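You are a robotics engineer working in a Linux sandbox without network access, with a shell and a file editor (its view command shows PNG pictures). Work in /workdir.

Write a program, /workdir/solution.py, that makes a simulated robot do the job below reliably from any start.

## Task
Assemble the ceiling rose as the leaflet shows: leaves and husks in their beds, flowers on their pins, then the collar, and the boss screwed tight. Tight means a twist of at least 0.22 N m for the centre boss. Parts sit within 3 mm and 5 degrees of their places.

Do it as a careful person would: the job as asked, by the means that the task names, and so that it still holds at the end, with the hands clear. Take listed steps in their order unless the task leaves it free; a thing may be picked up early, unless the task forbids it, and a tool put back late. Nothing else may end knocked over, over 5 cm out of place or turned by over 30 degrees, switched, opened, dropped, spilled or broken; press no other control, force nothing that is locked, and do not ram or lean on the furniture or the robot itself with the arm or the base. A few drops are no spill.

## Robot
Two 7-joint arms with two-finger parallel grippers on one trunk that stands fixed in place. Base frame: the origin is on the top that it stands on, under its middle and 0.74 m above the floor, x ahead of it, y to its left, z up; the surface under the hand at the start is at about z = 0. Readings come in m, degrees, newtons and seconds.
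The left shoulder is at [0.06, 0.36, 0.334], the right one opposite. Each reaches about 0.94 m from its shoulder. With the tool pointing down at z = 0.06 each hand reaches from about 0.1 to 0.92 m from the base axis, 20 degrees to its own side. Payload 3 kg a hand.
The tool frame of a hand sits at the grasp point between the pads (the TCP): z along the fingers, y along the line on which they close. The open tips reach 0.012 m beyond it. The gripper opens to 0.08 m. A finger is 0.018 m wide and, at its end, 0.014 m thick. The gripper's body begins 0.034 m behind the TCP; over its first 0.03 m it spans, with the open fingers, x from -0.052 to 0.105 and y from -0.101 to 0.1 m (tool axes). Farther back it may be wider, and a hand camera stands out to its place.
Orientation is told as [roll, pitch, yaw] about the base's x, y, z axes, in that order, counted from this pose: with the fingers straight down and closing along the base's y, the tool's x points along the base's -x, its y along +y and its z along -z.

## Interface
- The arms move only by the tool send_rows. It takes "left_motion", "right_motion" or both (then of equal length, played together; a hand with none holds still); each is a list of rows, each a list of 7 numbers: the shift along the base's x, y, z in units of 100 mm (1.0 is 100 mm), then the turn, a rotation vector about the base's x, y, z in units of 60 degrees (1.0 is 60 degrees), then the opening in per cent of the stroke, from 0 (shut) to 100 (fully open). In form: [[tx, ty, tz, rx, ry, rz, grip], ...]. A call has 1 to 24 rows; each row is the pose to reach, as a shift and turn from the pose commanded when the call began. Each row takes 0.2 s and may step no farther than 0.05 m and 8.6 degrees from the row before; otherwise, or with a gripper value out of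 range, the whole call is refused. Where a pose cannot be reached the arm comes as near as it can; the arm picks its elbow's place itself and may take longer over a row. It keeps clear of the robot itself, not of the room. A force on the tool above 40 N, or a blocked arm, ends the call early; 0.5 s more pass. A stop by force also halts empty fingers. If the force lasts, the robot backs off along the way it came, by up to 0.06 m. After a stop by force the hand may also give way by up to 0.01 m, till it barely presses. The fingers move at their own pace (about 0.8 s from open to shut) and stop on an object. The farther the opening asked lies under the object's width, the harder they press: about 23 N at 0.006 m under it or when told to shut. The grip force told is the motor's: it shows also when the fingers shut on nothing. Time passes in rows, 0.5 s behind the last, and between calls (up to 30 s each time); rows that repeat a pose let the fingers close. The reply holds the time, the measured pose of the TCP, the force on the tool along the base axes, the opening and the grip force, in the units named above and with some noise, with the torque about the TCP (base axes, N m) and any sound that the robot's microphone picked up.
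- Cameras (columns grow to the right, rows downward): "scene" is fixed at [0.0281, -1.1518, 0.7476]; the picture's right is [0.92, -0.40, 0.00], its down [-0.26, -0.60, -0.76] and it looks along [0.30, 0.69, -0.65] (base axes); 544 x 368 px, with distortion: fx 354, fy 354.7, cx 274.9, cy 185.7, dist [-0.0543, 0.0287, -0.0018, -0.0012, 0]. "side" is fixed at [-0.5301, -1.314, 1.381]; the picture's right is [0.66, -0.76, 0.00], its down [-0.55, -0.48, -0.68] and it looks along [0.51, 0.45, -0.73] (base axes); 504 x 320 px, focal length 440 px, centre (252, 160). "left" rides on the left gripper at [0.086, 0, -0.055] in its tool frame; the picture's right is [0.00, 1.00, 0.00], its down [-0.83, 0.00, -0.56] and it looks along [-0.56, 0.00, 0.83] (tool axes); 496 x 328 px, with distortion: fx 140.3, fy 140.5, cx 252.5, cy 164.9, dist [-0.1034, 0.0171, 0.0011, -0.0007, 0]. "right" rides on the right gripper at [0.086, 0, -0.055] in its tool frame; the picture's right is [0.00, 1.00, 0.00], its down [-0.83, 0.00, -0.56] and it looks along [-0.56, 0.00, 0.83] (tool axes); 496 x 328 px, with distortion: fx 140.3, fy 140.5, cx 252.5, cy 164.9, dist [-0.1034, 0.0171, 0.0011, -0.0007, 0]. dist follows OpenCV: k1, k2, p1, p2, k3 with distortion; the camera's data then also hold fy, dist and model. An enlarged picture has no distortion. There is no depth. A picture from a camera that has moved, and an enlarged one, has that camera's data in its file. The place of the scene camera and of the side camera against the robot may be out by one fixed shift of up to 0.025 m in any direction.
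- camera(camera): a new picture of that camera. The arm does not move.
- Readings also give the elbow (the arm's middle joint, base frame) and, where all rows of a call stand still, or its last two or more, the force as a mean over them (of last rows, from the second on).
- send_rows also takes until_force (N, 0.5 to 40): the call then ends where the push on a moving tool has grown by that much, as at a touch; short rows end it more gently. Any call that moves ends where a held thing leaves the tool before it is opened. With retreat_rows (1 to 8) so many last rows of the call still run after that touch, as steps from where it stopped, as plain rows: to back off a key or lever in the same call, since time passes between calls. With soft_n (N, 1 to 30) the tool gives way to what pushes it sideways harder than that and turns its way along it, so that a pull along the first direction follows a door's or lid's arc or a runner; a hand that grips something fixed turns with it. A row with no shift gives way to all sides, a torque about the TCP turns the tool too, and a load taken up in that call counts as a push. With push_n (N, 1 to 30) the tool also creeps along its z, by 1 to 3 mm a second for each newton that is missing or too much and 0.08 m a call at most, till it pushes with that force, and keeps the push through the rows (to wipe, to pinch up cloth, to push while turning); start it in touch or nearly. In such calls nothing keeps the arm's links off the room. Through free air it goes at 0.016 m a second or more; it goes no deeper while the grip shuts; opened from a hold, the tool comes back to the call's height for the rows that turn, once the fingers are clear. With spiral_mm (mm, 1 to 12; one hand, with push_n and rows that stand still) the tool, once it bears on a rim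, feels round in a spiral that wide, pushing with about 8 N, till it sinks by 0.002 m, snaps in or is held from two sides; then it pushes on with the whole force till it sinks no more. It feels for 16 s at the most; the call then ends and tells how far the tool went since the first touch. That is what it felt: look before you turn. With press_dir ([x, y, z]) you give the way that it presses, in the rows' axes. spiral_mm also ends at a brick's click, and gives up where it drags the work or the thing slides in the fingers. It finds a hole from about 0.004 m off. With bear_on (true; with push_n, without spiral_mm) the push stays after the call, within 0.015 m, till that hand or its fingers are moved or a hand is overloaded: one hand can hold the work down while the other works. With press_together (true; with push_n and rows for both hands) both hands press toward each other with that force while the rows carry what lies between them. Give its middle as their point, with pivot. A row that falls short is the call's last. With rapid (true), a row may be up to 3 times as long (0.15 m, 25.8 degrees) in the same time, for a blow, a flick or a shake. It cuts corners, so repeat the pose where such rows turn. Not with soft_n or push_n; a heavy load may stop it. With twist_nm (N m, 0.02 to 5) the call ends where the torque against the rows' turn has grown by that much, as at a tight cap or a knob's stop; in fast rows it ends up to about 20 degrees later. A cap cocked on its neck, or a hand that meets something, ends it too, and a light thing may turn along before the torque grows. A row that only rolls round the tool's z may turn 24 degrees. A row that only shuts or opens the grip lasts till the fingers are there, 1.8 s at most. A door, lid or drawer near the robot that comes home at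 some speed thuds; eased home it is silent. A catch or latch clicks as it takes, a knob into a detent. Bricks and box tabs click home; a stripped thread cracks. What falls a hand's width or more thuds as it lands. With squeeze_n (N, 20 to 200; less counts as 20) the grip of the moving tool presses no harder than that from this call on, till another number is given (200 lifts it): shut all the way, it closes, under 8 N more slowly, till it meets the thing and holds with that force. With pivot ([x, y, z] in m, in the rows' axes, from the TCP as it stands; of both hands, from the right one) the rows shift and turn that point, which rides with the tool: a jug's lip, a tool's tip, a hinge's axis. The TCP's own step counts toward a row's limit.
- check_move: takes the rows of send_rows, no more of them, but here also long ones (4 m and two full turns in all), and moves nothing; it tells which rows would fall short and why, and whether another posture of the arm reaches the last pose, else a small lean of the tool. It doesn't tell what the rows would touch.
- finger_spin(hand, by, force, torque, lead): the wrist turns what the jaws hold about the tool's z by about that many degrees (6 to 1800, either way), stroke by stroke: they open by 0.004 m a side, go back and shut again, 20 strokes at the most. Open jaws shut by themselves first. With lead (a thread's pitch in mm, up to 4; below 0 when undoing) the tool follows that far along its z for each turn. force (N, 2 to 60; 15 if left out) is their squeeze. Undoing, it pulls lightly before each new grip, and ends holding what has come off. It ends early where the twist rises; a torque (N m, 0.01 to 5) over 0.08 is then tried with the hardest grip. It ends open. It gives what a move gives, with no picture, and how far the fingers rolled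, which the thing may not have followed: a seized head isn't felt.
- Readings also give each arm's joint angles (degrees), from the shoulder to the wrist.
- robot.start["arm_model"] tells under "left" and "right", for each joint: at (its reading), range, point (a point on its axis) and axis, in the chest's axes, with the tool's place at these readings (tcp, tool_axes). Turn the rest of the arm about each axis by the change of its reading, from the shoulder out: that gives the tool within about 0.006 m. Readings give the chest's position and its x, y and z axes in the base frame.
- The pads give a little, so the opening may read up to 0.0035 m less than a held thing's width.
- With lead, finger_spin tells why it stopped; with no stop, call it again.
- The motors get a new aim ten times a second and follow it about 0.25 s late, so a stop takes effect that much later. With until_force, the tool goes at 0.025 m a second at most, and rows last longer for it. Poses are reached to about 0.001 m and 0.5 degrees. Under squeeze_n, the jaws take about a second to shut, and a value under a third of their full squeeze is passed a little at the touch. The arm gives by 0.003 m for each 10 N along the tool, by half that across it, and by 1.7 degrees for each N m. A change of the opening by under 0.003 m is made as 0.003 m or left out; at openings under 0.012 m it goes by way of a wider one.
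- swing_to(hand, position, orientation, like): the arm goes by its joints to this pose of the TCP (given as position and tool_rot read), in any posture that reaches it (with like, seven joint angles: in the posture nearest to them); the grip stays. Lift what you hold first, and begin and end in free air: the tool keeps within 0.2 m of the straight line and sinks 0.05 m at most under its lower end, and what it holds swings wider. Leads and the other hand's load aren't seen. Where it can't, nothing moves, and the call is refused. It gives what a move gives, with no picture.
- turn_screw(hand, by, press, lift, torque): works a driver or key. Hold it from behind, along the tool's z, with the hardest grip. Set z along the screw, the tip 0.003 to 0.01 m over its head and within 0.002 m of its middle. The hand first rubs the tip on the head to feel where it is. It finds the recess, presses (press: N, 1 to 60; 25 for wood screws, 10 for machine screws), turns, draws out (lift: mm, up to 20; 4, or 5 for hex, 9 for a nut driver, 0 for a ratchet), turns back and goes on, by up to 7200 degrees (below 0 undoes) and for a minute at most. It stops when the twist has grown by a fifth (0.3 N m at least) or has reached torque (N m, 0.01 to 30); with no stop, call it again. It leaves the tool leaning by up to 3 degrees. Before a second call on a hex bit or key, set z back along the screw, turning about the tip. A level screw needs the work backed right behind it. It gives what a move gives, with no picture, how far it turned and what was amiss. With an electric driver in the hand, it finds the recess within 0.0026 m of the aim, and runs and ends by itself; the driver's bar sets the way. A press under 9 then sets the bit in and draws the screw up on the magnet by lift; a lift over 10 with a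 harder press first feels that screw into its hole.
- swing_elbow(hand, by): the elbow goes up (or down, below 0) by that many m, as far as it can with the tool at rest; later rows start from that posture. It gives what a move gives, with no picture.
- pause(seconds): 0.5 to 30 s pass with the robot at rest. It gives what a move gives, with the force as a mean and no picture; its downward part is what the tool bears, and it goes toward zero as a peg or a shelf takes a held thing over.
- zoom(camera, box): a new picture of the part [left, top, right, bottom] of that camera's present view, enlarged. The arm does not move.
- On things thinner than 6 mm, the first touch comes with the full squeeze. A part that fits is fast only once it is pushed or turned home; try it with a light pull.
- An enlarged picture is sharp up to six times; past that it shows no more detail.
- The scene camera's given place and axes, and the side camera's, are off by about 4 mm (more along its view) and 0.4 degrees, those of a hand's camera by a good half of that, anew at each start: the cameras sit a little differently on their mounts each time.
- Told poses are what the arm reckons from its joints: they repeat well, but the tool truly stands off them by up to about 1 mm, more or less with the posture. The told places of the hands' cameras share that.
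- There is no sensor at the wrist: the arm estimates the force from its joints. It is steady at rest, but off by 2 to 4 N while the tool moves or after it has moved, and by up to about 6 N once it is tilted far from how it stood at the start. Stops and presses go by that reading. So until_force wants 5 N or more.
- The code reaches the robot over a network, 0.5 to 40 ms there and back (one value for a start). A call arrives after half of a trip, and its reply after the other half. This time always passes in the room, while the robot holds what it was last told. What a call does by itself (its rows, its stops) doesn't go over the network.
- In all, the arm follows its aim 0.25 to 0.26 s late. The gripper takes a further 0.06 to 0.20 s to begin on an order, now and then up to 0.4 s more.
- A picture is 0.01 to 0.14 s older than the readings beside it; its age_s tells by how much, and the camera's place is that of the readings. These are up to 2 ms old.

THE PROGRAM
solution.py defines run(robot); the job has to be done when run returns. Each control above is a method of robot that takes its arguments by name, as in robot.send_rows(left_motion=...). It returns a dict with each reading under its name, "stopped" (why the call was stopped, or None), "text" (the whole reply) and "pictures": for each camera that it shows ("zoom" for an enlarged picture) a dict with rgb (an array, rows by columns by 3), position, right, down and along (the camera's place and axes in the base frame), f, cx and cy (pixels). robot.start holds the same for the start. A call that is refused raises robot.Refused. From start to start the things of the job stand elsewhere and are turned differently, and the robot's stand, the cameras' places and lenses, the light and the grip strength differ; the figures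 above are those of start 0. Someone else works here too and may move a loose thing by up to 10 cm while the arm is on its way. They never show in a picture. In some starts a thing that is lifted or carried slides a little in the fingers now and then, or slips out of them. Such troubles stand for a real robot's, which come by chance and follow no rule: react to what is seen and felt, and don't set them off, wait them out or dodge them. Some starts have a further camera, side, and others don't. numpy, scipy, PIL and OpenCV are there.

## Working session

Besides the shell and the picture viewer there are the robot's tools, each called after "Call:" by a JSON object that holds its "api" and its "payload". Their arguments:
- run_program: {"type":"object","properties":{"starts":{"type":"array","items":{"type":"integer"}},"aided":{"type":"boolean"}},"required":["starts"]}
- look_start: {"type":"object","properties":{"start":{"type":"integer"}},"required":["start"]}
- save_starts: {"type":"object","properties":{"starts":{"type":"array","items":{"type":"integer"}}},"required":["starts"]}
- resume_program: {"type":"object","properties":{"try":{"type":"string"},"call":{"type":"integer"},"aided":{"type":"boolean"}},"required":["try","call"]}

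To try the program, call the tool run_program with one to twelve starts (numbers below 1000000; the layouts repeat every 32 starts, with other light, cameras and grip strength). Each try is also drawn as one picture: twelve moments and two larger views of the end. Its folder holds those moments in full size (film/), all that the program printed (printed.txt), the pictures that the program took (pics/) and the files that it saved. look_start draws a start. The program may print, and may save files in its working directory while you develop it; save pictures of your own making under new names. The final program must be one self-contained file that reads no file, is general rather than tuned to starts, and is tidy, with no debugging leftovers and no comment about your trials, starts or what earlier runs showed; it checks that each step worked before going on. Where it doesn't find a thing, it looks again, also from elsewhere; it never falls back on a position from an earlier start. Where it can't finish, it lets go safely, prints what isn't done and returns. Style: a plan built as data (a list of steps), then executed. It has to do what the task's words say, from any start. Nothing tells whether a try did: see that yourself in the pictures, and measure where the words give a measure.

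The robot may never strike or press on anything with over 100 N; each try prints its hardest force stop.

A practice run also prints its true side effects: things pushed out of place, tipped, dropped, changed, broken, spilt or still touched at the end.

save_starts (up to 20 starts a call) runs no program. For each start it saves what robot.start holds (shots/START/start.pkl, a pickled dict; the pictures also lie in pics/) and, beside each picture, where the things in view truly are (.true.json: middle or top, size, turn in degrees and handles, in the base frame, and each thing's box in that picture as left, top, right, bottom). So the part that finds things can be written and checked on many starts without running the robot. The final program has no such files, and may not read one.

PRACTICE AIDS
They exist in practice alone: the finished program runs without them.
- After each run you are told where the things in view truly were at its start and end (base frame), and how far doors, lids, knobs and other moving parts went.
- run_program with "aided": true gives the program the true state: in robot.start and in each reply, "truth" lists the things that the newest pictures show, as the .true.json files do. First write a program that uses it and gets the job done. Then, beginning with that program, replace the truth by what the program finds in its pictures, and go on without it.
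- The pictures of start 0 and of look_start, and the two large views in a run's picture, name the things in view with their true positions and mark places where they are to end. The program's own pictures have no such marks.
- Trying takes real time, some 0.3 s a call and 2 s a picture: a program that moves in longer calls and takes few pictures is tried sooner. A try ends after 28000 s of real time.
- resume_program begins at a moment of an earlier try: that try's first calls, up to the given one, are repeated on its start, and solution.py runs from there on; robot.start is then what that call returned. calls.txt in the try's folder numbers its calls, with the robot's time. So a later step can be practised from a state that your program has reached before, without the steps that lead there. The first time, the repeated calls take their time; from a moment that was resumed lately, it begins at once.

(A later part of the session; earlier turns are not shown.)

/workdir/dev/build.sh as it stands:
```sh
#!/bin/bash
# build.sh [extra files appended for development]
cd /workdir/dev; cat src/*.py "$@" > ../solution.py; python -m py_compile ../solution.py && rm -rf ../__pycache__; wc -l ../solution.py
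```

```bash
cd /workdir/dev && cat src/50_kin.py src/55_scene.py src/60_arm.py src/70_plan.py
```

```text
# ------------------------------------------------------------ the robot's body

SIDES = ("left", "right")
SHOULDER = {"left": np.array([0.06, 0.36, 0.334]), "right": np.array([0.06, -0.36, 0.334])}
JOINT_SIGN = {"left": np.array([-1, 1, -1, 1, -1, 1, -1]), "right": np.ones(7)}
JOINT_MIN = np.array([-164, -99, -164, 38, -164, -33, -209])
JOINT_MAX = np.array([164, 99, 164, 174, 164, 140, 119])
LINK_END = np.array([(0, 0, 0), (0, 0, 0), (0.0825, 0, 0.316), (-0.0825, 0, 0.384),
                     (0, 0, 0), (-0.088, 0, 0), (0, 0, 0.207)])
POINTING_DOWN = np.diag([-1.0, 1.0, -1.0])
CAMERA = frame((0.0855, 0, -0.055), rot(1, -34.2) @ rot(2, 90))    # in the tool's frame
FULL_OPENING = 0.08


def ball_table(rows):
    return np.array([(*middle, radius) for first, last, radius, count in rows
                     for middle in np.linspace(first, last, count)]) * MM


# Balls that stand for the links. Each row gives the first and the last middle
# (mm, from the link's end), the radius and the count.
LINK_BALLS = [ball_table(rows) for rows in (
    [((0, 0, -190), (0, -15, -90), 58, 3), ((0, -35, -40), (0, -70, 0), 60, 2)],
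    [((0, 15, 0), (0, 70, 0), 60, 2), ((0, 40, 60), (0, 0, 130), 60, 2), ((0, 0, 185), (0, 0, 240), 57, 2)],
    [((-50, 25, -40), (0, 55, 0), 57, 2)],
    [((82, 0, -384), (82, -55, -384), 56, 2), ((32, -25, -344), (0, 0, -284), 57, 2)],
    [((0, 0, -235), (0, 10, -200), 56, 2), ((0, 60, -150), (0, 85, -60), 38, 3), ((0, 78, 0), (0, 35, 0), 53, 2)],
    [((0, -5, 0), (-45, 0, 0), 47, 2), ((-88, 0, -45), (-88, 0, 25), 47, 3)],
    [((0, 0, -135), (0, 45, -130), 44, 2)])]
HAND_BALLS = ball_table([
    ((0, -78, -62), (0, 78, -62), 26, 9), ((0, -75, -85), (0, 75, -85), 31, 6),
    ((89, 0, -64), (89, 0, -64), 23, 1), ((62, 0, -76), (42, 0, -85), 12, 2),
    *[((x, -96, -39), (x, 96, -39), 5, 17) for x in (-14, 0, 14)],
    *[((x, -14, z), (x, 14, z), 4, 3) for x, z in ((-34, -50), (-48, -50), (-48, -65), (-48, -80))]])
FINGER_BALLS = ball_table([
    *[((x, y, -4), (x, y, 9.5), 2, 4) for x in (-7, 0, 7) for y in (2, 12)],
    ((0, 13, -13), (0, 17, -26), 10, 2)])
# What the hand hides from its camera.
FINGER = np.concatenate([block((-10, 10), (0, 15), (12,)), block((-12, 12), (0, 28), (-20, -40))])
PALM = block((0, 20), (-105, 105), (-33, -50))


def chain(side, joints):
    """The axes and end points of the seven links, for an array of postures."""
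    angles = np.asarray(joints, float) * JOINT_SIGN[side]
    axes, ends = [np.eye(3)], [SHOULDER[side]]
    for link in range(7):
        axes.append(axes[-1] @ rot(1 if link % 2 else 2, angles[..., link]))
        ends.append(ends[-1] + axes[-1] @ LINK_END[link])
    return np.stack(axes[1:], axis=-3), np.stack(ends[1:], axis=-2)


def link_poses(side, joints):
    """The poses of the seven links; the last is the tool's."""
    axes, ends = chain(side, joints)
    poses = np.tile(np.eye(4), axes.shape[:-2] + (1, 1))
    poses[..., :3, :3], poses[..., :3, 3] = axes, ends
    return np.moveaxis(poses, -3, 0)


def arm_balls(poses, links=range(7)):
    return np.concatenate([carry_balls(poses[link], LINK_BALLS[link]) for link in links], axis=-2)


def finger_balls(opening):
    finger = FINGER_BALLS + (0, opening / 2, 0, 0)
    return np.concatenate([finger, finger * (1, -1, 1, 1)])


def joint_room(joints):
    """Degrees left to the nearest end of a joint's range."""
    return np.minimum(joints - JOINT_MIN, JOINT_MAX - joints).min(axis=-1)


def strain(joints):
    """How awkward postures are: twisted, or near the end of a joint's range."""
    twist = (joints - (0, 20, 0, 120, 0, 60, -45)) / (120, 90, 50, 90, 80, 90, 200)
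    return (twist ** 2).sum(axis=-1) + 8 / np.maximum(joint_room(joints), 1)


def postures(side, pose):
    """All postures that reach a tool pose, sampled along the last joint's range."""
    sign = JOINT_SIGN[side]
    q7 = np.arange(JOINT_MIN[6] + 3, JOINT_MAX[6] - 2, 2.0) * sign[6]
    hand = pose[:3, :3] @ rot(2, -q7)
    to_wrist = carry(pose, -LINK_END[6]) - hand @ LINK_END[5] - SHOULDER[side]
    upper, fore = length(LINK_END[2:4])
    crook = np.arcsin(LINK_END[2, 0] / upper) + np.arcsin(LINK_END[2, 0] / fore)
    seen = np.einsum("nji,nj->ni", hand, to_wrist)
    found = []
    with np.errstate(invalid="ignore"):
        elbow = np.arccos((upper ** 2 + fore ** 2 - length(to_wrist) ** 2) / (2 * upper * fore))
        q4 = 180 - np.degrees(elbow - crook)
        span = rot(1, -q4) @ LINK_END[2] + LINK_END[3]
        spread = np.arccos(span[:, 2] / np.hypot(seen[:, 0], seen[:, 2]))
        for wrist, shoulder in product((1, -1), repeat=2):
            q6 = (np.degrees(np.arctan2(-seen[:, 0], seen[:, 2]) + wrist * spread) + 90) % 360 - 90
            turned = np.einsum("nij,nj->ni", rot(1, q6), seen) / span[:, :1]
            q5 = np.degrees(np.arctan2(-turned[:, 1], turned[:, 0]))
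            arm = hand @ rot(1, -q6) @ rot(2, -q5) @ rot(1, -q4)
            q1 = heading(shoulder * arm[:, :2, 2].T)
            q2 = shoulder * np.degrees(np.arccos(arm[:, 2, 2]))
            q3 = heading(shoulder * (arm[:, 2, :2] * (-1, 1)).T)
            found.append(np.stack([q1, q2, q3, q4, q5, q6, q7], axis=1) * sign)
        found = np.concatenate(found)
        return found[joint_room(found) > 2]


def follow(side, joints, pose):
    """The postures that an array of postures passes into on a short way to a pose."""
    joints = np.array(joints, float)
    for _ in range(8):
        axes, ends = chain(side, joints)
        turn = Rotation.from_matrix(pose[:3, :3] @ np.swapaxes(axes[:, 6], 1, 2)).as_rotvec()
        miss = np.c_[pose[:3, 3] - ends[:, 6], turn / 4]
        if length(miss).max() < 0.3 * MM:
            break
        pivots = np.where(np.arange(7)[:, None] % 2, axes[..., 1], axes[..., 2])
        starts = ends - np.einsum("nlij,lj->nli", axes, LINK_END)
        rates = np.concatenate([np.cross(pivots, ends[:, 6:] - starts), pivots / 4], axis=2)
        stride = miss * np.minimum(1, 0.04 / np.maximum(length(miss), 1e-9))[:, None]
        stiff = np.swapaxes(rates, 1, 2) @ rates + 1e-5 * np.eye(6)
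        joints += np.degrees(rates @ np.linalg.solve(stiff, stride[..., None]))[..., 0] * JOINT_SIGN[side]
    return joints, length(miss) < 2 * MM


# ----------------------------------------------------------------- the scene

@dataclass(eq=False)
class Part:
    kind: Kind
    pose: np.ndarray

    def bulk(self):
        return [carry(self.pose, points) for points in self.kind.bulk]


@dataclass(eq=False)
class Place:
    """Where a part belongs on the plate."""
    kind: Kind
    offset: np.ndarray


# What the robot keeps its hands away from: the arms' feet and the pole between them.
ROBOT_STAND = [Solid(points) for points in (
    *[drum(91, 150) + SHOULDER[side] * (1, 1, 0) for side in SIDES],
    *[block((-190, -30), (-105, 105), (0, 120)) + SHOULDER[side] * (1, 1, 0) for side in SIDES],
    np.concatenate([ring(45, 0) - (0.01, 0, 0), ring(45, 900) - (0.1, 0, 0)]),
    drum(62, 70), block((-70, 80), (-35, 35), (55, 125)))]
TABLE = block((-1500, 1500), (-1500, 1500), (-500, 0))
# From the plate: what else stands on the bench, low at first and then taller.
NEIGHBOURS = [block((-500, 500), (550, 1500), (0, 40)), block((-500, 500), (630, 1500), (0, 300))]
UNSEEN_BACKDROP = [block((450, 1500), (-1500, 1500), (0, 280)), block((690, 1500), (-1500, 1500), (0, 1500))]


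@dataclass
class Scene:
    """What is known of the table."""
    plate: np.ndarray = None
    leaflet: np.ndarray = None
    loose: list = field(default_factory=list)     # parts that wait
    filled: list = field(default_factory=list)    # places that hold their part

    def forget(self, part):
        self.loose = [other for other in self.loose if other is not part]

    def in_work_area(self, pose):
        return -0.65 < pose[1, 3] - self.plate[1, 3] < 0.58

    def on_plate(self):
        """Clouds of points for all that stands up from the plate."""
        return ([carry(self.plate, points) for points in PLATE_HUB]
                + [carry(self.plate @ place.offset, points) for place in self.filled for points in place.kind.bulk])

    def solids(self, without=None):
        clouds = [TABLE] + [points for part in self.loose if part is not without for points in part.bulk()]
        clouds += UNSEEN_BACKDROP if self.leaflet is None else [carry(self.leaflet, points) for points in BACKDROP]
        if self.plate is not None:
            clouds += [carry(self.plate, points) for points in [PLATE_DISC] + PLATE_TRIM] + self.on_plate()
            clouds += [points + self.plate[:3, 3] for points in NEIGHBOURS]
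        return [Solid(points) for points in clouds]


# ------------------------------------------------------------------ the arms

PARKED = np.array([-40, -40, 0, 120, 0, 100, -45])
TOUCH = 8  # newtons


def ball_gap(balls, others):
    gaps = length(balls[..., :, None, :3] - others[..., None, :, :3]) - balls[..., 3:] - others[..., None, :, 3]
    return gaps.min(axis=(-1, -2))


class Arm:
    """One arm with its hand and its camera."""

    def __init__(self, robot, side, readings):
        self.robot, self.side, self.readings = robot, side, readings
        self.other = SIDES[1 - SIDES.index(side)]
        self.opening = FULL_OPENING
        self.mount = np.zeros(6)    # the camera's true pose, as a step from the told one
        self.load = None            # the part in the hand, with its pose in the tool's frame

    def read(self, name):
        return np.array(self.readings[f"{self.side}_{name}"], float)

    @property
    def pose(self):
        turn = Rotation.from_euler("xyz", self.read("tool_rot"), degrees=True)
        return frame(self.read("position"), turn.as_matrix() @ POINTING_DOWN)

    def call(self, control, **arguments):
        reply = getattr(self.robot, control)(**arguments)
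        self.readings.update(reply)
        return reply

    def rows(self, way, stride=0.025):
        start = self.pose
        poses = [start]
        for pose in way:
            step = step_between(poses[-1], pose)
            count = int(max(length(step[:3]) * MM / stride, length(step[3:]) / 8)) + 1
            poses += between(poses[-1], pose, np.arange(1, count + 1) / count)
        rows = [np.r_[(pose[:3, 3] - start[:3, 3]) * 10,
                      Rotation.from_matrix(pose[:3, :3] @ start[:3, :3].T).as_rotvec(degrees=True) / 60,
                      100 * self.opening / FULL_OPENING].tolist() for pose in poses[1:] + poses[-1:]]
        return {f"{self.side}_motion": rows}

    def can_glide(self, *way):
        return "short" not in self.robot.check_move(**self.rows(way))["text"]

    def glide(self, *way, stride=0.025, **options):
        """Move straight through some poses; tell whether nothing stopped the hand."""
        return self.call("send_rows", **self.rows(way, stride), **options)["stopped"] is None

    def set_fingers(self, opening):
        self.opening = min(opening, FULL_OPENING)
        self.glide()

    def swing(self, joints):
        pose = link_poses(self.side, joints)[6]
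        angles = Rotation.from_matrix(pose[:3, :3] @ POINTING_DOWN).as_euler("xyz", degrees=True)
        try:
            reply = self.call("swing_to", hand=self.side, position=pose[:3, 3].tolist(),
                              orientation=angles.tolist(), like=np.asarray(joints, float).tolist())
        except self.robot.Refused:
            return False
        if reply["stopped"]:
            raise Setback(f"the {self.side} arm was stopped on its way: {reply['stopped']}")
        return True

    def room(self, joints, solids, other_joints=PARKED):
        """The gap that postures leave between the arm's links and the scene or the robot."""
        poses = link_poses(self.side, joints)
        links = arm_balls(poses, range(2, 7))
        hand = carry_balls(poses[6], HAND_BALLS[:16])
        column = arm_balls(poses, range(2))[..., :9, :]
        other = link_poses(self.other, other_joints)
        other = np.concatenate([arm_balls(other), carry_balls(other[6], np.r_[HAND_BALLS[:16], [(0, 0, 0, 0.05)]])])
        outer = np.concatenate([links, hand], axis=-2)
        return np.min([clearance(links + (0, 0, 0, 0.01), solids), clearance(links, ROBOT_STAND),
                       ball_gap(outer[..., 11:, :], column) - 0.028, ball_gap(outer, other) - 0.028], axis=0)

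    def way_is_free(self, goal, solids, wary):
        """Whether the straight way of the joints to a posture keeps clear of everything.

        Where an end of the way is tight, a wary way has to gain room from there on.
        """
        start = self.read("joint angles")
        span = abs(goal - start).max()
        path = np.linspace(start, goal, int(span / 2.5) + 3)
        hand = np.concatenate([HAND_BALLS, finger_balls(self.read("finger_gap"))])
        tools = link_poses(self.side, path)[6]
        gaps = [self.room(path, solids, self.readings[f"{self.other}_joint angles"]),
                clearance(carry_balls(tools, hand), solids + ROBOT_STAND)]
        if self.load:
            skin = carry(self.load.pose, self.load.kind.surface[1, ::3])
            gaps.append(clearance(carry_balls(tools, np.c_[skin, np.full(len(skin), 5 * MM)]), solids))
        gaps = np.min(gaps, axis=0)
        gain = np.linspace(0, span, len(path)) * 0.6 * MM * wary
        return np.all(gaps > np.minimum(np.minimum(gaps[0] + gain, gaps[-1] + gain[::-1]), AMPLE) - 4 * MM)

    def way_out(self, joints):
        """Postures that lead from a given one up into free air."""
        pose = link_poses(self.side, joints)[6]
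        outward = (pose[:3, 3] - SHOULDER[self.side]) * (1, 1, 0)
        stops = [joints]
        for height in (0.04, 0.1, 0.2):
            shift = unit(outward) * np.clip(0.42 - length(outward), -height, height) + (0, 0, height)
            higher, reached = follow(self.side, stops[-1:], frame(shift) @ pose)
            if reached[0] and joint_room(higher[0]) > 1:
                stops.append(higher[0])
        bearing = np.clip(heading(outward) * JOINT_SIGN[self.side][0], -70, 50)
        return stops + [np.array([bearing, -25, 0, 128, 0, 77, joints[6]])]

    def travel(self, goal, solids):
        """Go to a posture, as directly as is safe."""
        stops = self.way_out(goal) + self.way_out(self.read("joint angles"))[:0:-1]
        while stops:
            for wary, index in product((True, False), range(len(stops))):
                if self.way_is_free(stops[index], solids, wary) and self.swing(stops[index]):
                    stops = stops[:index]
                    break
            else:
                raise Setback(f"the {self.side} arm finds no free way")

    def picture(self, points):
        """An enlarged picture that just holds some points, as far as the camera sees them."""
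        lens = self.robot.start["pictures"][self.side]
        seen = carry(inverse(self.pose @ CAMERA), points)
        flat = np.clip(seen[:, :2] / np.maximum(seen[:, 2:], 0.01), (-1.6, -1.2), (1.6, 0.75))
        k1, k2 = lens.get("dist", (0, 0))[:2]
        square = (flat ** 2).sum(axis=1, keepdims=True)
        pixels = flat * (1 + k1 * square + k2 * square ** 2) * lens["f"] + (lens["cx"], lens["cy"])
        whole = np.array(lens["rgb"].shape[1::-1], float)
        size = whole * np.clip((np.ptp(pixels, axis=0) / whole).max(), 1 / 6, 0.9)
        corner = np.clip((pixels.min(axis=0) + pixels.max(axis=0) - size) / 2, 0, whole - size)
        reply = self.robot.zoom(camera=self.side, box=np.r_[corner, corner + size].tolist())
        view = View(reply["pictures"]["zoom"], self.mount)
        finger = FINGER + (0, self.read("finger_gap") / 2, 0)
        view.hidden = view.cover(carry(self.pose, points) for points in (finger, finger * (1, -1, 1), PALM))
        return view


# ------------------------------------------------------- choosing how to grasp

PITCHES = (0, 10, -10, 20, -20, 32, 44, 54, 62)    # leans of the hand that raise its camera
HOVER = 0.105


@dataclass
class Grasp:
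    pose: np.ndarray    # of the tool, in the part's frame
    width: float
    cost: float


@dataclass
class Reach:
    """How an arm comes down to a pose of its tool."""
    way: list             # poses, from the hover down
    opening: float
    joints: np.ndarray    # at the hover
    cost: float


@dataclass
class Move:
    arm: Arm
    part: Part
    grasp: Grasp
    goal: np.ndarray
    pick: Reach
    cost: float


def grasps(kind):
    found = []
    for (x, turn, width, tips, cost), pitch in product(kind.grips, PITCHES):
        axes = rot(2, turn) @ rot(1, pitch) @ POINTING_DOWN
        pad = np.array([x, 0, tips + 9 * abs(axes[2]).sum()])
        found.append(Grasp(frame((pad - 2.5 * axes[:, 2]) * MM, axes), width * MM, cost + abs(pitch) / 12))
    return sorted(found, key=lambda grasp: grasp.cost)


def way_down(pose, kind):
    hover = frame(pose[:3, 2] * (-0.06, -0.06, 0)) @ raised(pose, HOVER)
    return [hover, raised(pose, kind.entry * MM), pose]


def alike(pose, kind):
    """All poses in which a part looks the same as in the given one."""
    return [spun(pose, turn * 360 / kind.repeats) for turn in range(kind.repeats)]


class Planner:
    """Finds ways to handle one part in the scene as it stands."""

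    def __init__(self, scene, part, mishaps):
        self.kind, self.solids, self.mishaps = part.kind, scene.solids(without=part), mishaps
        self.plate, self.known = scene.plate, {}

    def finger_room(self, pose, width):
        """The best opening around a part, and the gap that the hand then leaves."""
        way = way_down(pose, self.kind)
        poses = np.array(between(*way[:2], (0, 0.5)) + between(*way[1:], (0, 0.5, 1)))
        openings = np.minimum(width + np.array([20, 12, 6]) * MM, FULL_OPENING)
        fingers = np.array([carry_balls(poses, finger_balls(opening)) for opening in openings])
        gaps = clearance(fingers, self.solids + ROBOT_STAND).min(axis=1)
        best = np.argmax(np.minimum(gaps, 3 * MM) + 0.03 * openings)
        body = clearance(carry_balls(poses, HAND_BALLS), self.solids + ROBOT_STAND).min()
        return openings[best], min(4 * gaps[best], body)

    def reach(self, arm, pose, width):
        key = (arm.side, width, *np.round(pose[:3].ravel() + 1e-5, 3))
            self.known[key] = self.work_out(arm, pose, width)

    def work_out(self, arm, pose, width):
        joints = postures(arm.side, pose)
        if not len(joints):
            return None
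        opening, gap = self.finger_room(pose, width)
        if gap < 2 * MM:
            return None
        joints = joints[np.argsort(strain(joints))[:36:3]]
        way = way_down(pose, self.kind)
        path, reached = [], True
        for stop in way[::-1]:
            joints, arrived = follow(arm.side, joints, stop)
            reached &= arrived & (joint_room(joints) > 1)
            path.append(joints)
        gaps = np.minimum(arm.room(np.array(path), self.solids).min(axis=0), gap)
        costs = strain(np.array(path)).max(axis=0) + 10 * MM / np.maximum(gaps, MM)
        costs[~reached | (gaps < MM)] = np.inf
        costs += 6 * sum(side == arm.side and abs(step_between(pose, other)).max() < 7 for side, other in self.mishaps)
        best = costs.argmin()
        return Reach(way, opening, joints[best], costs[best]) if np.isfinite(costs[best]) else None

    def move(self, arms, part, goals):
        """The best way for one arm to take a part and set it down in one of some poses."""
        best = None
        for grasp, arm in product(grasps(self.kind), arms):
            if best and best.cost < grasp.cost + 5:
                break
            pick = self.reach(arm, part.pose @ grasp.pose, grasp.width)
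            for goal in goals if pick else ():
                put = self.reach(arm, goal @ grasp.pose, grasp.width)
                if put:
                    cost = grasp.cost + pick.cost + put.cost + abs(put.joints - pick.joints).max() / 200
                    if not best or cost < best.cost:
                        best = Move(arm, part, grasp, goal, pick, cost)
        return best

    def best_reach(self, arm, poses, width):
        reaches = [self.reach(arm, pose, width) for pose in poses]
        return min(filter(None, reaches), key=lambda reach: reach.cost, default=None)

    def free_spots(self):
        """Poses on the table with room all round, the handiest first."""
        spots = block(range(200, 601, 40), range(-560, 481, 40), (0,)) + (0, self.plate[1, 3], 0)
        radius = length(self.kind.surface[..., :2]).max() + 0.025
        balls = np.c_[spots + (0, 0, 0.02), np.full(len(spots), radius)]
        gaps = clearance(balls[:, None], self.solids[1:] + ROBOT_STAND)
        costs = length(spots - (0.4, 0.4 * self.plate[1, 3], 0)) - 5 * gaps
        return [[frame(spots[index], rot(2, turn)) for turn in range(0, 360, 30)]
                for index in np.argsort(costs) if gaps[index] > 0][:12:3]

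    def relay(self, arms, part, goals):
        """A move to a spot on the table from which the part can be brought to one of the goals."""
        for poses in self.free_spots():
            while poses:
                move = self.move(arms, part, poses)
                if not move:
                    break
                if self.move(arms, Part(self.kind, move.goal), goals):
                    return move
                poses = [pose for pose in poses if pose is not move.goal]
        return None

    def way_aside(self, arms, arm, width, goals):
        """How an arm sets its load down on the table, if possible within reach of the goals."""
        fallback = None
        for poses in self.free_spots():
            reaches = [self.reach(arm, pose @ inverse(arm.load.pose), width) for pose in poses]
            for reach in sorted(filter(None, reaches), key=lambda reach: reach.cost):
                if self.move(arms, Part(self.kind, reach.way[-1] @ arm.load.pose), goals):
                    return reach
                fallback = fallback or reach
        return fallback


# Where a camera looks at the plate from: bearing, distance, height, and the hand's turn from the bearing.
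CAMERA_STATIONS = [(270, 0.1, 0.22, 180), (315, 0.17, 0.26, 270), (0, 0.08, 0.42, 180), (45, 0.17, 0.26, 90),
                   (90, 0.1, 0.22, 180), (90, 0.17, 0.26, 270), (270, 0.17, 0.26, 90), (180, 0.1, 0.22, 180),
                   (45, 0.11, 0.25, 180), (135, 0.12, 0.36, 180), (315, 0.11, 0.25, 180), (90, 0.2, 0.3, 90)]


def viewpoint(arm, eye, target, turns, solids):
    """The posture that puts an arm's camera at eye with a free sight of target, or None."""
    aim = Rotation.align_vectors([unit(np.subtract(target, eye))], [(0, 0, -1)])[0].as_matrix()
    found = []
    for turn in turns:
        axes = aim @ rot(2, turn) @ rot(1, 20) @ POINTING_DOWN
        pose = frame(eye - axes @ CAMERA[:3, 3], axes)
        hand = carry_balls(pose, np.concatenate([HAND_BALLS, finger_balls(FULL_OPENING)]))
        if clearance(hand, solids + ROBOT_STAND) >= AMPLE:
            found += list(postures(arm.side, pose))
    found = np.array(sorted(found, key=strain)[:60:3]).reshape(-1, 7)
    found = found[arm.room(found, solids) > AMPLE / 2] if len(found) else found
    return found[0] if len(found) and strain(found[0]) < 7 else None
```

```bash
cd /workdir/dev && cat src/80_job.py src/90_run.py rec.py exp5.py dv.py prod.py plantest.py l2.py
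```

```text
# ------------------------------------------------------------------- the work

def nearest(poses, pose):
    """The one of some poses that is turned most like the given one."""
    return min(poses, key=lambda other: length(step_between(pose, other)[3:]))


class Job:
    """The steps of the job. Each checks its own result and raises Setback if that is wrong."""

    def __init__(self, robot):
        readings = dict(robot.start)
        self.arms = [Arm(robot, side, readings) for side in SIDES]
        self.scene = Scene()
        self.mishaps = []    # arms and tool poses that have gone wrong
        self.surveys = 0

    # Moving and looking

    def go(self, arm, joints):
        solids = self.scene.solids()
        for other in self.arms:
            if other is not arm and abs(other.read("joint angles") - PARKED).max() > 10:
                other.travel(PARKED, solids)
        arm.travel(joints, solids)

    def look(self, arm, points):
        view = arm.picture(points)
        if self.scene.plate is not None:
            disc = view.cover([carry(self.scene.plate, drum(PLATE_RADIUS - 3, FLOOR))])
            view.gold = disc > view.cover(self.scene.on_plate()[len(PLATE_HUB):])
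        return view

    def look_from(self, eye, target, points, turns=(0, 180), arms=None):
        """A view of some points from the given eye, or None if no camera gets there."""
        solids = self.scene.solids()
        for arm in arms or sorted(self.arms, key=lambda arm: length(SHOULDER[arm.side] - eye)):
            joints = viewpoint(arm, np.array(eye), target, turns, solids)
            if joints is not None:
                try:
                    self.go(arm, joints)
                except Setback:
                    continue
                arm.set_fingers(arm.opening if arm.load else FULL_OPENING)
                return self.look(arm, points)
        return None

    def note_parts(self, view):
        """Bring the list of loose parts up to date with a view. Gives those that it shows."""
        scene = self.scene
        view.hidden |= view.cover([carry(scene.plate, PLATE_DISC), carry(scene.leaflet, BACKDROP[0])])
        shown = []
        for part in find_parts(view):
            if not scene.in_work_area(part.pose):
                continue
            same = [known for known in scene.loose if apart(known.pose, part.pose) < 15 * MM]
            if same and same[0].kind is part.kind:
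                same[0].pose, part = part.pose, same[0]
            scene.loose = [known for known in scene.loose if known not in same] + [part]
            shown.append(part)
        return shown

    def note_plate(self, arm, place):
        """Measure the plate anew around one of its places."""
        scene = self.scene
        view = self.look(arm, carry(scene.plate @ place.offset, ring(85, 0)))
        held = [carry(arm.pose, points) for points in arm.load.bulk()] if arm.load else []
        view.hidden |= view.cover(scene.on_plate() + held)
        plate = find_plate(view, scene.plate, 3, 1)
        if plate is None:
            self.locate_plate()
            raise Setback("the plate is not where it was")
        scene.plate = plate

    def feel_load(self, arm):
        if arm.read("finger_gap") < 6 * MM:
            kind, arm.load = arm.load.kind, None
            raise Setback(f"a {kind.name} has slipped out of the fingers")

    def note_load(self, arm):
        """Measure how the part lies in the hand. Tells whether that worked."""
        self.feel_load(arm)
        view = self.look(arm, carry(arm.pose @ arm.load.pose, np.concatenate(arm.load.kind.bulk) * 1.2))
        pose = find_in_hand(view, arm.pose, arm.load, arm.read("finger_gap"))
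        if pose is not None:
            arm.load.pose = pose
        return pose is not None

    # Taking stock

    def lift_hands(self):
        for arm in self.arms:
            if not arm.glide(raised(arm.pose, max(0.4 - arm.pose[2, 3], 0))):
                raise Setback(f"the {arm.side} hand does not rise")

    def locate_plate(self):
        for y in (-0.15, 0.25, -0.5):
            view = self.look_from((0.33, y, 0.5), (0.33, y, 0), block((100, 560), (-520, 520), (0,)) + (0, y, 0))
            middle = spot_plate(view) if view else None
            if middle is None:
                continue
            view = self.look_from(middle + (0, -np.copysign(0.15, middle[1]), 0.36), middle,
                                  ring(170, FLOOR) + middle, turns=range(0, 360, 90))
            plate = find_plate(view, frame(middle), 12, 30) if view else None
            if plate is not None:
                self.scene.plate = plate
                return
        raise Setback("the backplate is not to be seen")

    def locate_leaflet(self):
        middle = self.scene.plate[:3, 3]
        for y in (0, 0.1, -0.1):
            view = self.look_from(middle + (0.1, y, 0.48), middle + (0.2, 0, 0),
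                                  block((100, 350), (-300, 300), (0, 100)) + middle)
            self.scene.leaflet = find_leaflet(view, self.scene.plate) if view else None
            if self.scene.leaflet is not None:
                return
        raise Setback("the leaflet is not to be seen")

    def check_camera(self, side):
        """Find how a hand's camera sits on its mount, from views of the plate from several sides."""
        arm, plate = self.arms[SIDES.index(side)], self.scene.plate
        views = []
        for bearing, distance, height, turn in CAMERA_STATIONS:
            eye = plate[:3, 3] + rot(2, bearing) @ (distance, 0, height)
            target = plate[:3, 3] if turn == 180 else eye * (1, 1, 0)
            view = self.look_from(eye, target, carry(plate, ring(145, FLOOR)), [bearing + turn], [arm])
            if view:
                view.hidden |= view.cover(self.scene.on_plate())
                views.append(view)
            if len(views) == 6:
                break
        arm.mount, self.scene.plate = true_mount(views, plate)

    def survey(self):
        """Look over the table on both sides of the plate, each time from other places."""
        middle = self.scene.plate[:3, 3] + rot(2, 130 * self.surveys) @ (0.06 * bool(self.surveys), 0, 0)
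        self.surveys += 1
        for row, y in enumerate((-0.45, -0.15, 0.15, 0.45)):
            for eye, x in ((-0.05, -0.15), (0.1, 0.18))[::(-1) ** row]:
                self.look_over(middle + (x, y, 0), middle + (eye, y, 0.5))

    def look_over(self, spot, eye):
        view = self.look_from(eye, spot, block((-240, 240), (-250, 250), (0,)) + spot)
        if view:
            self.note_parts(view)

    # Handling the parts

    def choose(self, place):
        """The next move toward filling a place: straight there, or to a better spot on the table."""
        scene, goal = self.scene, self.scene.plate @ place.offset
        parts = sorted((part for part in scene.loose if part.kind is place.kind),
                       key=lambda part: apart(part.pose, goal))
        planners = [(part, Planner(scene, part, self.mishaps)) for part in parts]
        for relay, (part, planner) in product((False, True), planners):
            move = (planner.relay if relay else planner.move)(self.arms, part, alike(goal, place.kind))
            if move:
                return move
        self.survey()
        raise Setback(f"no {place.kind.name} was to be had")

    def lower(self, arm, pose, kind):
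        """Come down to a pose from its hover, ever slower. Tells whether nothing was in the way."""
        hover, entry, _ = way_down(pose, kind)
        if not arm.can_glide(hover, entry, pose):
            self.mishaps.append((arm.side, pose))
            raise Setback(f"the {arm.side} arm does not reach down there")
        return (arm.glide(hover, *between(hover, entry, [0.6]), stride=0.012)
                and arm.glide(entry, stride=0.005, until_force=TOUCH)
                and arm.glide(pose, stride=0.0025, until_force=TOUCH))

    def rise(self, arm, kind):
        arm.glide(*way_down(arm.pose, kind)[1::-1], stride=0.012)

    def pick(self, move):
        arm, part, grasp, kind = move.arm, move.part, move.grasp, move.part.kind
        self.go(arm, move.pick.joints)
        arm.set_fingers(FULL_OPENING)
        spot = part.pose[:3, 3]
        if part not in self.note_parts(self.look(arm, ring(100, 0) + spot)):
            self.scene.forget(part)
            self.look_over(spot, (np.clip(spot[0], 0.28, 0.45), spot[1], 0.5))
            raise Setback(f"a {kind.name} is not where it was")
        pose = nearest([pose @ grasp.pose for pose in alike(part.pose, kind)], arm.pose)
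        opening, gap = Planner(self.scene, part, self.mishaps).finger_room(pose, grasp.width)
        if gap < MM or length(step_between(arm.pose, pose)[3:]) > 10:
            raise Setback(f"a {kind.name} has to be taken another way")
        arm.set_fingers(opening)
        if self.lower(arm, pose, kind):
            arm.set_fingers(0)
            if abs(arm.read("finger_gap") - grasp.width) < 6 * MM:
                arm.load = Part(kind, inverse(arm.pose) @ pose @ inverse(grasp.pose))
                self.scene.forget(part)
                self.rise(arm, kind)
                return arm
        arm.set_fingers(opening)
        self.rise(arm, kind)
        self.mishaps.append((arm.side, pose))
        raise Setback(f"the fingers did not get hold of a {kind.name}")

    def let_go(self, arm, reach):
        kind, arm.load = arm.load.kind, None
        arm.set_fingers(min(reach.opening, arm.read("finger_gap") + 9 * MM))
        self.rise(arm, kind)

    def seat(self, arm, place):
        """Bring the load to its place. Tells whether that worked; if not, the hand still holds it."""
        load, kind = arm.load, place.kind
        for _ in range(3):
            self.feel_load(arm)
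            goals = alike(self.scene.plate @ place.offset, kind)
            reach = Planner(self.scene, load, self.mishaps).best_reach(
                arm, [goal @ inverse(load.pose) for goal in goals], arm.read("finger_gap") + MM)
            if not reach:
                return False
            self.go(arm, reach.joints)
            arm.glide(reach.way[0])
            self.note_plate(arm, place)
            if not self.note_load(arm):
                return False
            goal = nearest(alike(self.scene.plate @ place.offset, kind), arm.pose @ load.pose)
            self.lower(arm, raised(goal, -0.3 * MM) @ inverse(load.pose), kind)
            self.note_load(arm)
            if kind is BOSS:
                return True
            if step_between(goal, arm.pose @ load.pose)[2] < 2:
                self.let_go(arm, reach)
                self.scene.filled.append(place)
                self.look(arm, carry(goal, ring(60, 0)))
                return True
            self.rise(arm, kind)
        return False

    def set_aside(self, arm, place):
        """Put the load on a free spot of the table, to take hold of it anew."""
        load, goals = arm.load, alike(self.scene.plate @ place.offset, place.kind)
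        reach = Planner(self.scene, load, self.mishaps).way_aside(self.arms, arm, arm.read("finger_gap") + MM, goals)
        if not reach:
            raise Setback(f"there is no room to put a {load.kind.name} down")
        goal = reach.way[-1] @ load.pose
        self.go(arm, reach.joints)
        arm.glide(reach.way[0])
        self.note_load(arm)
        self.lower(arm, goal @ inverse(load.pose), load.kind)
        self.let_go(arm, reach)
        self.scene.loose.append(Part(load.kind, goal))

    def fit_part(self, place):
        for _ in range(4):
            arm = next((arm for arm in self.arms if arm.load), None) or self.pick(self.choose(place))
            if self.seat(arm, place):
                return
            self.set_aside(arm, place)
        raise Setback(f"the {place.kind.name} does not go into its place")


# ------------------------------------------------------------------- the plan

@dataclass
class Step:
    title: str
    action: object
    details: tuple = ()
    tries: int = 3


def make_plan():
    def place(kind, bearing, radius, height, turn):
        return Place(kind, frame(rot(2, bearing) @ (radius, 0, height) * MM, rot(2, turn)))

    places = ([place(LEAF, sector, 82, FLOOR, sector) for sector in SECTORS]
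              + [place(HUSK, sector + 30, 79, FLOOR, sector + 30) for sector in SECTORS]
              + [place(FLOWER, sector + 30, PIN_RADIUS, FLOOR, 0) for sector in SECTORS])
    return [Step("lift the hands", Job.lift_hands),
            Step("find the backplate", Job.locate_plate),
            Step("find the leaflet", Job.locate_leaflet),
            *[Step(f"check the {side} camera", Job.check_camera, (side,)) for side in SIDES],
            Step("find the parts", Job.survey),
            *[Step(f"fit {place.kind.name} {count % 6 + 1}", Job.fit_part, (place,), tries=4)
              for count, place in enumerate(places)],
            Step("fit the collar", Job.fit_part, (place(COLLAR, 0, 0, HUB_TOP, 0),), tries=4),
            Step("fit the boss", Job.fit_part, (place(BOSS, 0, 0, STUD_TOP - 8, 0),), tries=4)]


def carry_out(job, step):
    for _ in range(step.tries):
        try:
            step.action(job, *step.details)
            return True
        except Setback as setback:
            print(f"{step.title}: {setback}")
    return False


def run(robot):
    job, plan = Job(robot), make_plan()
    while plan and carry_out(job, plan[0]):
        plan.pop(0)
    if plan:
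        print("Not done: " + "; ".join(step.title for step in plan))
    return job


# ---- development recorder
import pickle,sys,time,copy,traceback
LOG=[];TR=[];_S={}
np.set_printoptions(suppress=True,precision=1,linewidth=200)
def tr(*a): TR.append(f"{_S['job'].arms[0].readings['time_s']:.0f}s #{_S.get('n',0)} "+' '.join(str(x) for x in a))
def _wrap(cls,name,after=None,before=None):
    f=getattr(cls,name)
    def g(self,*a,**k):
        b=before(self,*a,**k) if before else None
        r=f(self,*a,**k)
        if after: after(self,r,b,*a,**k)
        return r
    setattr(cls,name,g)
def _state():
    sc=_S['job'].scene
    return dict(plate=sc.plate,leaflet=sc.leaflet,loose=[(p.kind.name,p.pose) for p in sc.loose],filled=[(p.kind.name,p.offset) for p in sc.filled])
class _Rob:
    def __init__(s,r): s._r=r;s.start=r.start;s.Refused=r.Refused
    def __getattr__(s,n):
        def f(**k):
            _S['n']=_S.get('n',0)+1
            try: r=getattr(s._r,n)(**k)
            except s.Refused as e: tr('REFUSED',n,str(e)[:150],np.array(k.get('like',[])));raise
            if n=='zoom': _S['pic']=r['pictures']['zoom'];_S['truth']=r.get('truth')
            x=[l for l in r['text'].split('\n') if not l.startswith(('left_','right_','left joints','right joints','chest','time','every row','stops so far','stopped in'))]
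            if n!='zoom' and (x or r.get('stopped')): tr(n,str(r.get('stopped'))[:95],x)
            return r
        return f
def _pic(arm,v,b,*a,**k):
    fr=sys._getframe(2);fr=fr.f_back if fr.f_code.co_name=='look' else fr;tag=fr.f_code.co_name+'<'+fr.f_back.f_code.co_name
    LOG.append(dict(tag=tag,side=arm.side,pic=_S['pic'],mount=arm.mount,hidden=np.packbits(v.hidden),tool=arm.pose,gap=float(arm.read('finger_gap')),load=arm.load and (arm.load.kind.name,arm.load.pose),points=a[0],truth=_S['truth'],n=_S['n'],q={s:arm.readings[s+'_joint angles'] for s in SIDES},**_state()))
_wrap(Arm,'picture',_pic)
_wrap(Job,'__init__',lambda s,*a:_S.update(job=s))
_wrap(Job,'check_camera',lambda s,r,b,side:tr('mount',side,s.arms[SIDES.index(side)].mount.round(2).tolist(),s.scene.plate[:2,3]/MM,round(heading(s.scene.plate[:,0]),2)))
_wrap(Job,'survey',lambda s,*a:tr('survey',[sum(p.kind is k for p in s.scene.loose) for k in KINDS]))
_wrap(Job,'choose',lambda s,m,*a:tr('==',m.part.kind.name,m.arm.side,m.part.pose[:2,3]/MM,'->',m.goal[:3,3]/MM,'pitch',round(np.degrees(np.arcsin(m.grasp.pose[2,0]))),'cost',round(m.cost,1)))
_wrap(Job,'note_load',lambda s,r,b,arm,*a,**k:tr(f' load p{len(LOG)-1}',r,step_between(np.eye(4),arm.load.pose@inverse(b)),'gap',arm.read('finger_gap')/MM),lambda s,arm,*a,**k:arm.load.pose)
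_wrap(Job,'note_plate',lambda s,r,b,*a:tr(f' plate p{len(LOG)-1}',step_between(b,s.scene.plate)[[0,1,2,5]]),lambda s,*a:s.scene.plate)
_wrap(Job,'lower',lambda s,r,b,arm,pose,*a:tr(' lower',r,(arm.pose[:3,3]-pose[:3,3])/MM,'F',arm.read('force')-b),lambda s,arm,*a:arm.read('force'))
_run=run;_print=print
def print(*a): tr('PRINT',*a);_print(*a)
def run(robot):
    try:
        _run(_Rob(robot))
        if 'extra' in globals(): extra(_S['job'])
    finally:
        tr('cpu',round(time.process_time()));pickle.dump(LOG,open('log.pkl','wb'));open('trace.txt','w').write('\n'.join(TR)+'\n')
def extra(job):
    for arm in job.arms:
        if arm.load and arm.load.kind is BOSS:
            tr('boss z',(arm.pose@arm.load.pose)[2,3]/MM,arm.readings['text'][-900:].replace('\n',' ') if 0 else '')
            for k in range(3):
                arm.glide(spun(arm.pose,40),push_n=5);tr('turn',arm.pose[:3,3]/MM,arm.read('force'),arm.read('torque').tolist(),arm.read('joint angles'))
            arm.picture(carry(job.scene.plate,drum(45,120)))
            for k in range(6):
                r=arm.call('finger_spin',hand=arm.side,by=1800 if k else 360,force=20,torque=0.3,lead=1.5);tr('spin',arm.pose[:3,3]/MM,arm.read('force'),arm.read('torque').tolist(),arm.read('finger_gap'),[(a,b) for a,b in r.items() if not a.startswith(('left','right','chest','text','pict','truth'))])
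                arm.picture(carry(job.scene.plate,drum(60,100)))
                if 'twist' in r['text'] or 'torque' in str(r['stopped']): break
from prod import *
import pickle
from lg import mont
def load(run): return pickle.load(open(f'/workdir/runs/{run}/log.pkl','rb'))
def mkview(e,mount=np.zeros(6)):
    T=e[2];return View(dict(position=T[:3,3],right=T[:3,0],down=T[:3,1],along=T[:3,2],f=e[3],cx=e[4][0],cy=e[4][1],rgb=e[5]),mount)
def grey(a,lo,hi): return np.repeat(np.clip((a-lo)/(hi-lo)*255,0,255).astype(np.uint8)[...,None],3,2)
def dots(im,px,col=(0,255,0)):
    for u,v in np.round(px).astype(int):
        if 0<=u<im.shape[1] and 0<=v<im.shape[0]: im[v,u]=col
    return im
KIND={k.name:k for k in KINDS}
def rv(e):
    v=View(e['pic'],e['mount']);v.hidden=np.unpackbits(e['hidden'])[:v.shape[0]*v.shape[1]].reshape(v.shape);v.rgb=(255*(e['pic']['rgb']/255.)**.75).astype(np.uint8);return v
def scene_of(e): return Scene(e['plate'],e['leaflet'],[Part(KIND[k],p) for k,p in e['loose']],[Place(KIND[k],p) for k,p in e['filled']])
def overlay(v,model,pose,reach=.8,col=(0,255,0)):
    dots(v.rgb,in_sight(v,model,pose)[1],(255,0,0));dots(v.rgb,trace(v,model,pose,reach)[1],col);return v.rgb
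def rvg(e):
    v=rv(e);sc=scene_of(e)
    if sc.plate is not None: v.gold=v.cover([carry(sc.plate,drum(PLATE_RADIUS-3,FLOOR))])>v.cover(sc.on_plate()[2:])
    return v
import glob,sys
for _f in sorted(glob.glob('/workdir/dev/src/*.py')): exec(compile(open(_f).read(),_f,'exec'))
np.set_printoptions(suppress=True,precision=2,linewidth=170)
import os,time;os.chdir('/workdir')
from prod import *
from l2 import things
KN={'long plaster leaf':LEAF,'small plaster husk':HUSK,'plaster flower':FLOWER}
def places():
    P=[Place(LEAF,frame(axes=rot(2,s))@frame((82*MM,0,FLOOR*MM))) for s in SECTORS]
    P+=[Place(HUSK,frame(axes=rot(2,s+30))@frame((79*MM,0,FLOOR*MM))) for s in SECTORS]
    return P+[Place(FLOWER,frame(rot(2,s+30)@(PIN_RADIUS*MM,0,FLOOR*MM))) for s in SECTORS]
if __name__=='__main__':
  arms=[Arm(None,s,{}) for s in SIDES]
  for s in map(int,sys.argv[1:]):
    T=things(s);sc=Scene();P=lambda t:frame((*t['centre'][:2],0),rot(2,t['yaw']))
    sc.plate=P([t for t in T if 'backplate' in t['name']][0]);sc.loose=[Part(KN[t['name']],P(t)) for t in T if t['name'] in KN]
    c=sc.plate[:3,3];foot=.245 if s in (6,18,29) else .185
    sc.backdrop=[np.array([(foot+x,y,z) for x,z in ((0,0),(.147,.26),(.2,0),(.2,.26)) for y in(-.205,.205)])+c,block((385,900),(-2000,2000),(0,1500))+c]
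    t=time.time();out=[]
    for pl in places():
        ps=sorted([p for p in sc.loose if p.kind is pl.kind],key=lambda p:apart(p.pose,sc.plate@pl.offset))
        if ps:
            p=ps[0];PL=Planner(sc,p,[]);m=PL.move(arms,p,alike(sc.plate@pl.offset,p.kind));sc.loose.remove(p)
            if m: out.append(f"{m.arm.side[0]}{np.degrees(np.arcsin(m.grasp.pose[2,0])):.0f}:{m.cost:.0f}")
            else:
                pk=any(PL.reach(a,p.pose@g.pose,g.width) for a in arms for g in grasps(p.kind));pt=any(PL.reach(a,sc.plate@pl.offset@g.pose,g.width) for a in arms for g in grasps(p.kind))
                out.append(p.kind.name.upper()+('' if pk else '-NOPICK'+str(p.pose[:2,3]))+('' if pt else '-NOPUT'))
        sc.filled.append(pl)
    print(s,' '.join(out),f'{time.time()-t:.0f}s',flush=True)
import json,glob,numpy as np,pickle
def things(s):
    th={}
    for f in glob.glob(f'shots/{s}/pics/*.true.json'):
        for t in json.load(open(f))['things']:
            th[(t['name'],tuple(t.get('centre',t.get('top'))))]=t
    return list(th.values())
if __name__=='__main__':
  for s in (0,32,64,1,33,65,2,34,500002,8,1000,9,1001):
    d=pickle.load(open(f'shots/{s}/start.pkl','rb'))
    print(s,[(t['centre'],t['yaw']) for t in things(s)[:3]],d['pictures']['scene']['position'],list(d['pictures']),d['pictures']['right']['f'],d['pictures']['right']['cx'],d['right_position'])
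  for s in range(32):
    T=things(s);p=np.array(T[0]['centre'])
    for t in T[1:]:
        r=np.array(t['centre'])-p
        if r[0]>0.15 and abs(r[1])<0.22: print(s,t['name'],r.round(3),t['yaw'],p)
        c=np.array(t['centre'][:2])
        for sy in (.36,-.36):
            if np.linalg.norm(c-[.06,sy])<0.145: print(s,'near',t['name'],(c-[.06,sy]).round(3),t['yaw'])
```

View /workdir/start0/pics/000_scene.png

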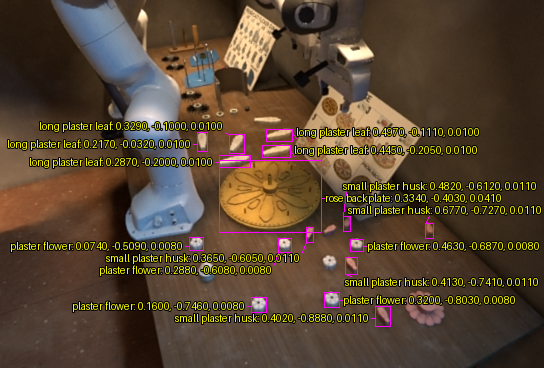

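```bash
cd /workdir/dev && ./build.sh rec.py exp5.py
```

```text
1453 ../solution.py
```

Call:
{"api": "run_program", "payload": {"starts": [27], "aided": true}}

```text
start 27: the program ran to its end; ended at 468 s after 317 calls; force stops 0; side effects: none; picture: runs/010_start27/film.png
truly, at the start (base frame, m): rose backplate middle [0.355, -0.015, 0.041], turned -90.0 degrees; long plaster leaf middle [0.116, 0.135, 0.01], turned -7.0 degrees; small plaster husk middle [0.623, -0.385, 0.011], turned -103.0 degrees; plaster flower middle [0.224, -0.214, 0.008], turned 77.0 degrees; long plaster leaf middle [0.217, 0.251, 0.01], turned -31.0 degrees; small plaster husk middle [0.246, -0.296, 0.011], turned -84.0 degrees; plaster flower middle [0.579, -0.292, 0.008], turned 144.0 degrees; long plaster leaf middle [0.365, 0.426, 0.01], turned -77.0 degrees; small plaster husk middle [0.404, -0.21, 0.011], turned 138.0 degrees; plaster flower middle [0.196, -0.458, 0.008], turned -85.0 degrees; long plaster leaf middle [0.366, 0.197, 0.01], turned -13.0 degrees; small plaster husk middle [0.226, -0.362, 0.011], turned 62.0 degrees; plaster flower middle [0.286, -0.365, 0.008], turned 21.0 degrees; long plaster leaf middle [0.559, 0.258, 0.01], turned -162.0 degrees; small plaster husk middle [0.586, -0.453, 0.011], turned 82.0 degrees; plaster flower middle [0.361, -0.288, 0.008], turned -155.0 degrees
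truly, at the end (base frame, m): rose backplate middle [0.355, -0.015, 0.041], turned -90.0 degrees; long plaster leaf middle [0.355, 0.067, 0.032], turned 90.0 degrees; small plaster husk middle [0.623, -0.385, 0.011], turned -103.0 degrees; plaster flower middle [0.224, -0.214, 0.008], turned 77.0 degrees; long plaster leaf middle [0.427, 0.027, 0.032], turned 30.0 degrees; small plaster husk middle [0.246, -0.296, 0.011], turned -84.0 degrees; plaster flower middle [0.579, -0.292, 0.008], turned 144.0 degrees; long plaster leaf middle [0.284, 0.026, 0.032], turned 150.0 degrees; small plaster husk middle [0.404, -0.21, 0.011], turned 138.0 degrees; plaster flower middle [0.196, -0.458, 0.008], turned -85.0 degrees; long plaster leaf middle [0.426, -0.056, 0.032], turned -30.0 degrees; small plaster husk middle [0.226, -0.362, 0.011], turned 62.0 degrees; plaster flower middle [0.286, -0.365, 0.008], turned 21.0 degrees; long plaster leaf middle [0.594, 0.269, 0.01], turned -162.0 degrees; small plaster husk middle [0.586, -0.453, 0.011], turned 82.0 degrees; plaster flower middle [0.361, -0.288, 0.008], turned -155.0 degrees
fit leaf 4: the fingers did not get hold of a leaf
fit leaf 4: a leaf is not where it was
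fit leaf 6: no leaf was to be had
fit leaf 6: no leaf was to be had
fit leaf 6: no leaf was to be had
fit leaf 6: no leaf was to be had
Not done: fit leaf 6; fit husk 1; fit husk 2; fit husk 3; fit husk 4; fit husk 5; fit husk 6; fit flower 1; fit flower 2; fit flower 3; fit flower 4; fit flower 5; fit flower 6; fit the collar; fit the boss
```

```bash
cd /workdir && cut -c1-220 runs/010_start27/trace.txt
```

```text
52s #34 mount left [0.05, -1.9, 1.4, 0.11, 0.13, 0.09] [355.2 -14.5] -30.0
84s #53 mount right [0.87, -1.25, 6.11, 0.13, -0.03, -0.25] [355.8 -15.3] -29.84
123s #80 survey [6, 9, 6, 1, 1]
123s #80 == leaf left [365.2 197.4] -> [426.9 -56.1  21. ] pitch 0 cost 4.5
137s #88  lower True [-0.2 -0.5 -0.1] F [0.9 0.  1.5]
145s #93  plate p24 [-1.3  0.2 -0.  -0.2]
145s #94  load p25 True [-0.3 -0.   0.1 -0.   0.8  0.1] gap 37.0
152s #98  lower True [ 0.3 -0.3  1.4] F [-0.7  0.4  4.5]
152s #99  load p26 True [ 0.3  0.3 -0.4  0.   0.2  0.1] gap 37.0
156s #102 == leaf right [216.5 251.5] -> [425.8  26.6  21. ] pitch 10 cost 4.8
175s #112  lower True [ 0.3 -0.3 -0.2] F [-0.2  1.5  0.8]
183s #117  plate p29 [ 0.6 -0.5 -0.   0.1]
183s #118  load p30 True [ 0.9  0.2  0.9  0.1  0.4 -0.1] gap 36.8
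190s #122  lower True [-0.5  0.5  0.3] F [ 0.9 -0.1  2.9]
190s #123  load p31 True [-1.   0.1 -1.2 -0.   0.7  0.1] gap 36.8
194s #126 == leaf right [116.4 135.4] -> [354.9  66.8  21. ] pitch 10 cost 4.5
206s #134  lower True [-0.2 -0.1  0. ] F [ 0.1 -0.4  0.6]
214s #139  plate p34 [ 0.1  0.4 -0.   0. ]
214s #140  load p35 True [ 0.6 -0.1  1.9  0.1 -1.6 -0.2] gap 36.5
221s #144  lower True [-0.4 -0.6  0.8] F [ 1.9 -0.3  1.8]
221s #145  load p36 True [ 0.  -0.  -0.2  0.   0.4 -0.1] gap 36.4
225s #148 == leaf left [559.  258.2] -> [284.1  26.   21. ] pitch 32 cost 17.0
243s #157  lower True [ 0.3  0.8 -0.5] F [-1.1 -0.7  0. ]
248s #160 PRINT fit leaf 4: the fingers did not get hold of a leaf
248s #160 == leaf left [559.5 258.7] -> [284.1  26.   21. ] pitch 44 cost 18.1
256s #166 PRINT fit leaf 4: a leaf is not where it was
256s #166 == leaf left [366.4 425.4] -> [284.1  26.   21. ] pitch 10 cost 6.7
268s #174  lower True [ 0.7  0.2 -0.7] F [ 1.  -2.   1.7]
276s #179  plate p42 [-0.5  0.7 -0.  -0.1]
276s #180  load p43 True [ 0.4  0.7  1.2  0.2  0.1 -0.6] gap 36.6
283s #184  lower True [ 0.1 -0.   0.3] F [-0.2  0.3  3.5]
283s #185  load p44 True [ 0.8  0.1 -0.8 -0.  -0.1 -0. ] gap 36.7
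288s #188 == leaf left [536.  403.1] -> [284.2 -55.1  21. ] pitch 0 cost 6.4
304s #196  lower True [-0.2 -0.  -0.5] F [ 2.3 -0.7  0. ]
317s #202  plate p47 [ 0.   0.2 -0.   0. ]
317s #203  load p48 True [-0.5  1.4  1.1  0.  -0.1 -0.3] gap 37.0
324s #207  lower True [-0.5 -0.1  0.4] F [-1.  -1.2  1.5]
324s #208  load p49 True [ 0.2 -0.  -0.3  0.  -0.1 -0.1] gap 37.0
361s #237 survey [1, 10, 6, 1, 1]
361s #237 PRINT fit leaf 6: no leaf was to be had
395s #265 survey [1, 11, 6, 1, 1]
395s #265 PRINT fit leaf 6: no leaf was to be had
439s #291 survey [1, 12, 6, 1, 1]
439s #291 PRINT fit leaf 6: no leaf was to be had
468s #317 survey [1, 12, 6, 1, 1]
468s #317 PRINT fit leaf 6: no leaf was to be had
468s #317 PRINT Not done: fit leaf 6; fit husk 1; fit husk 2; fit husk 3; fit husk 4; fit husk 5; fit husk 6; fit flower 1; fit flower 2; fit flower 3; fit flower 4; fit flower 5; fit flower 6; fit the collar; fit the bo
468s #317 cpu 40
```

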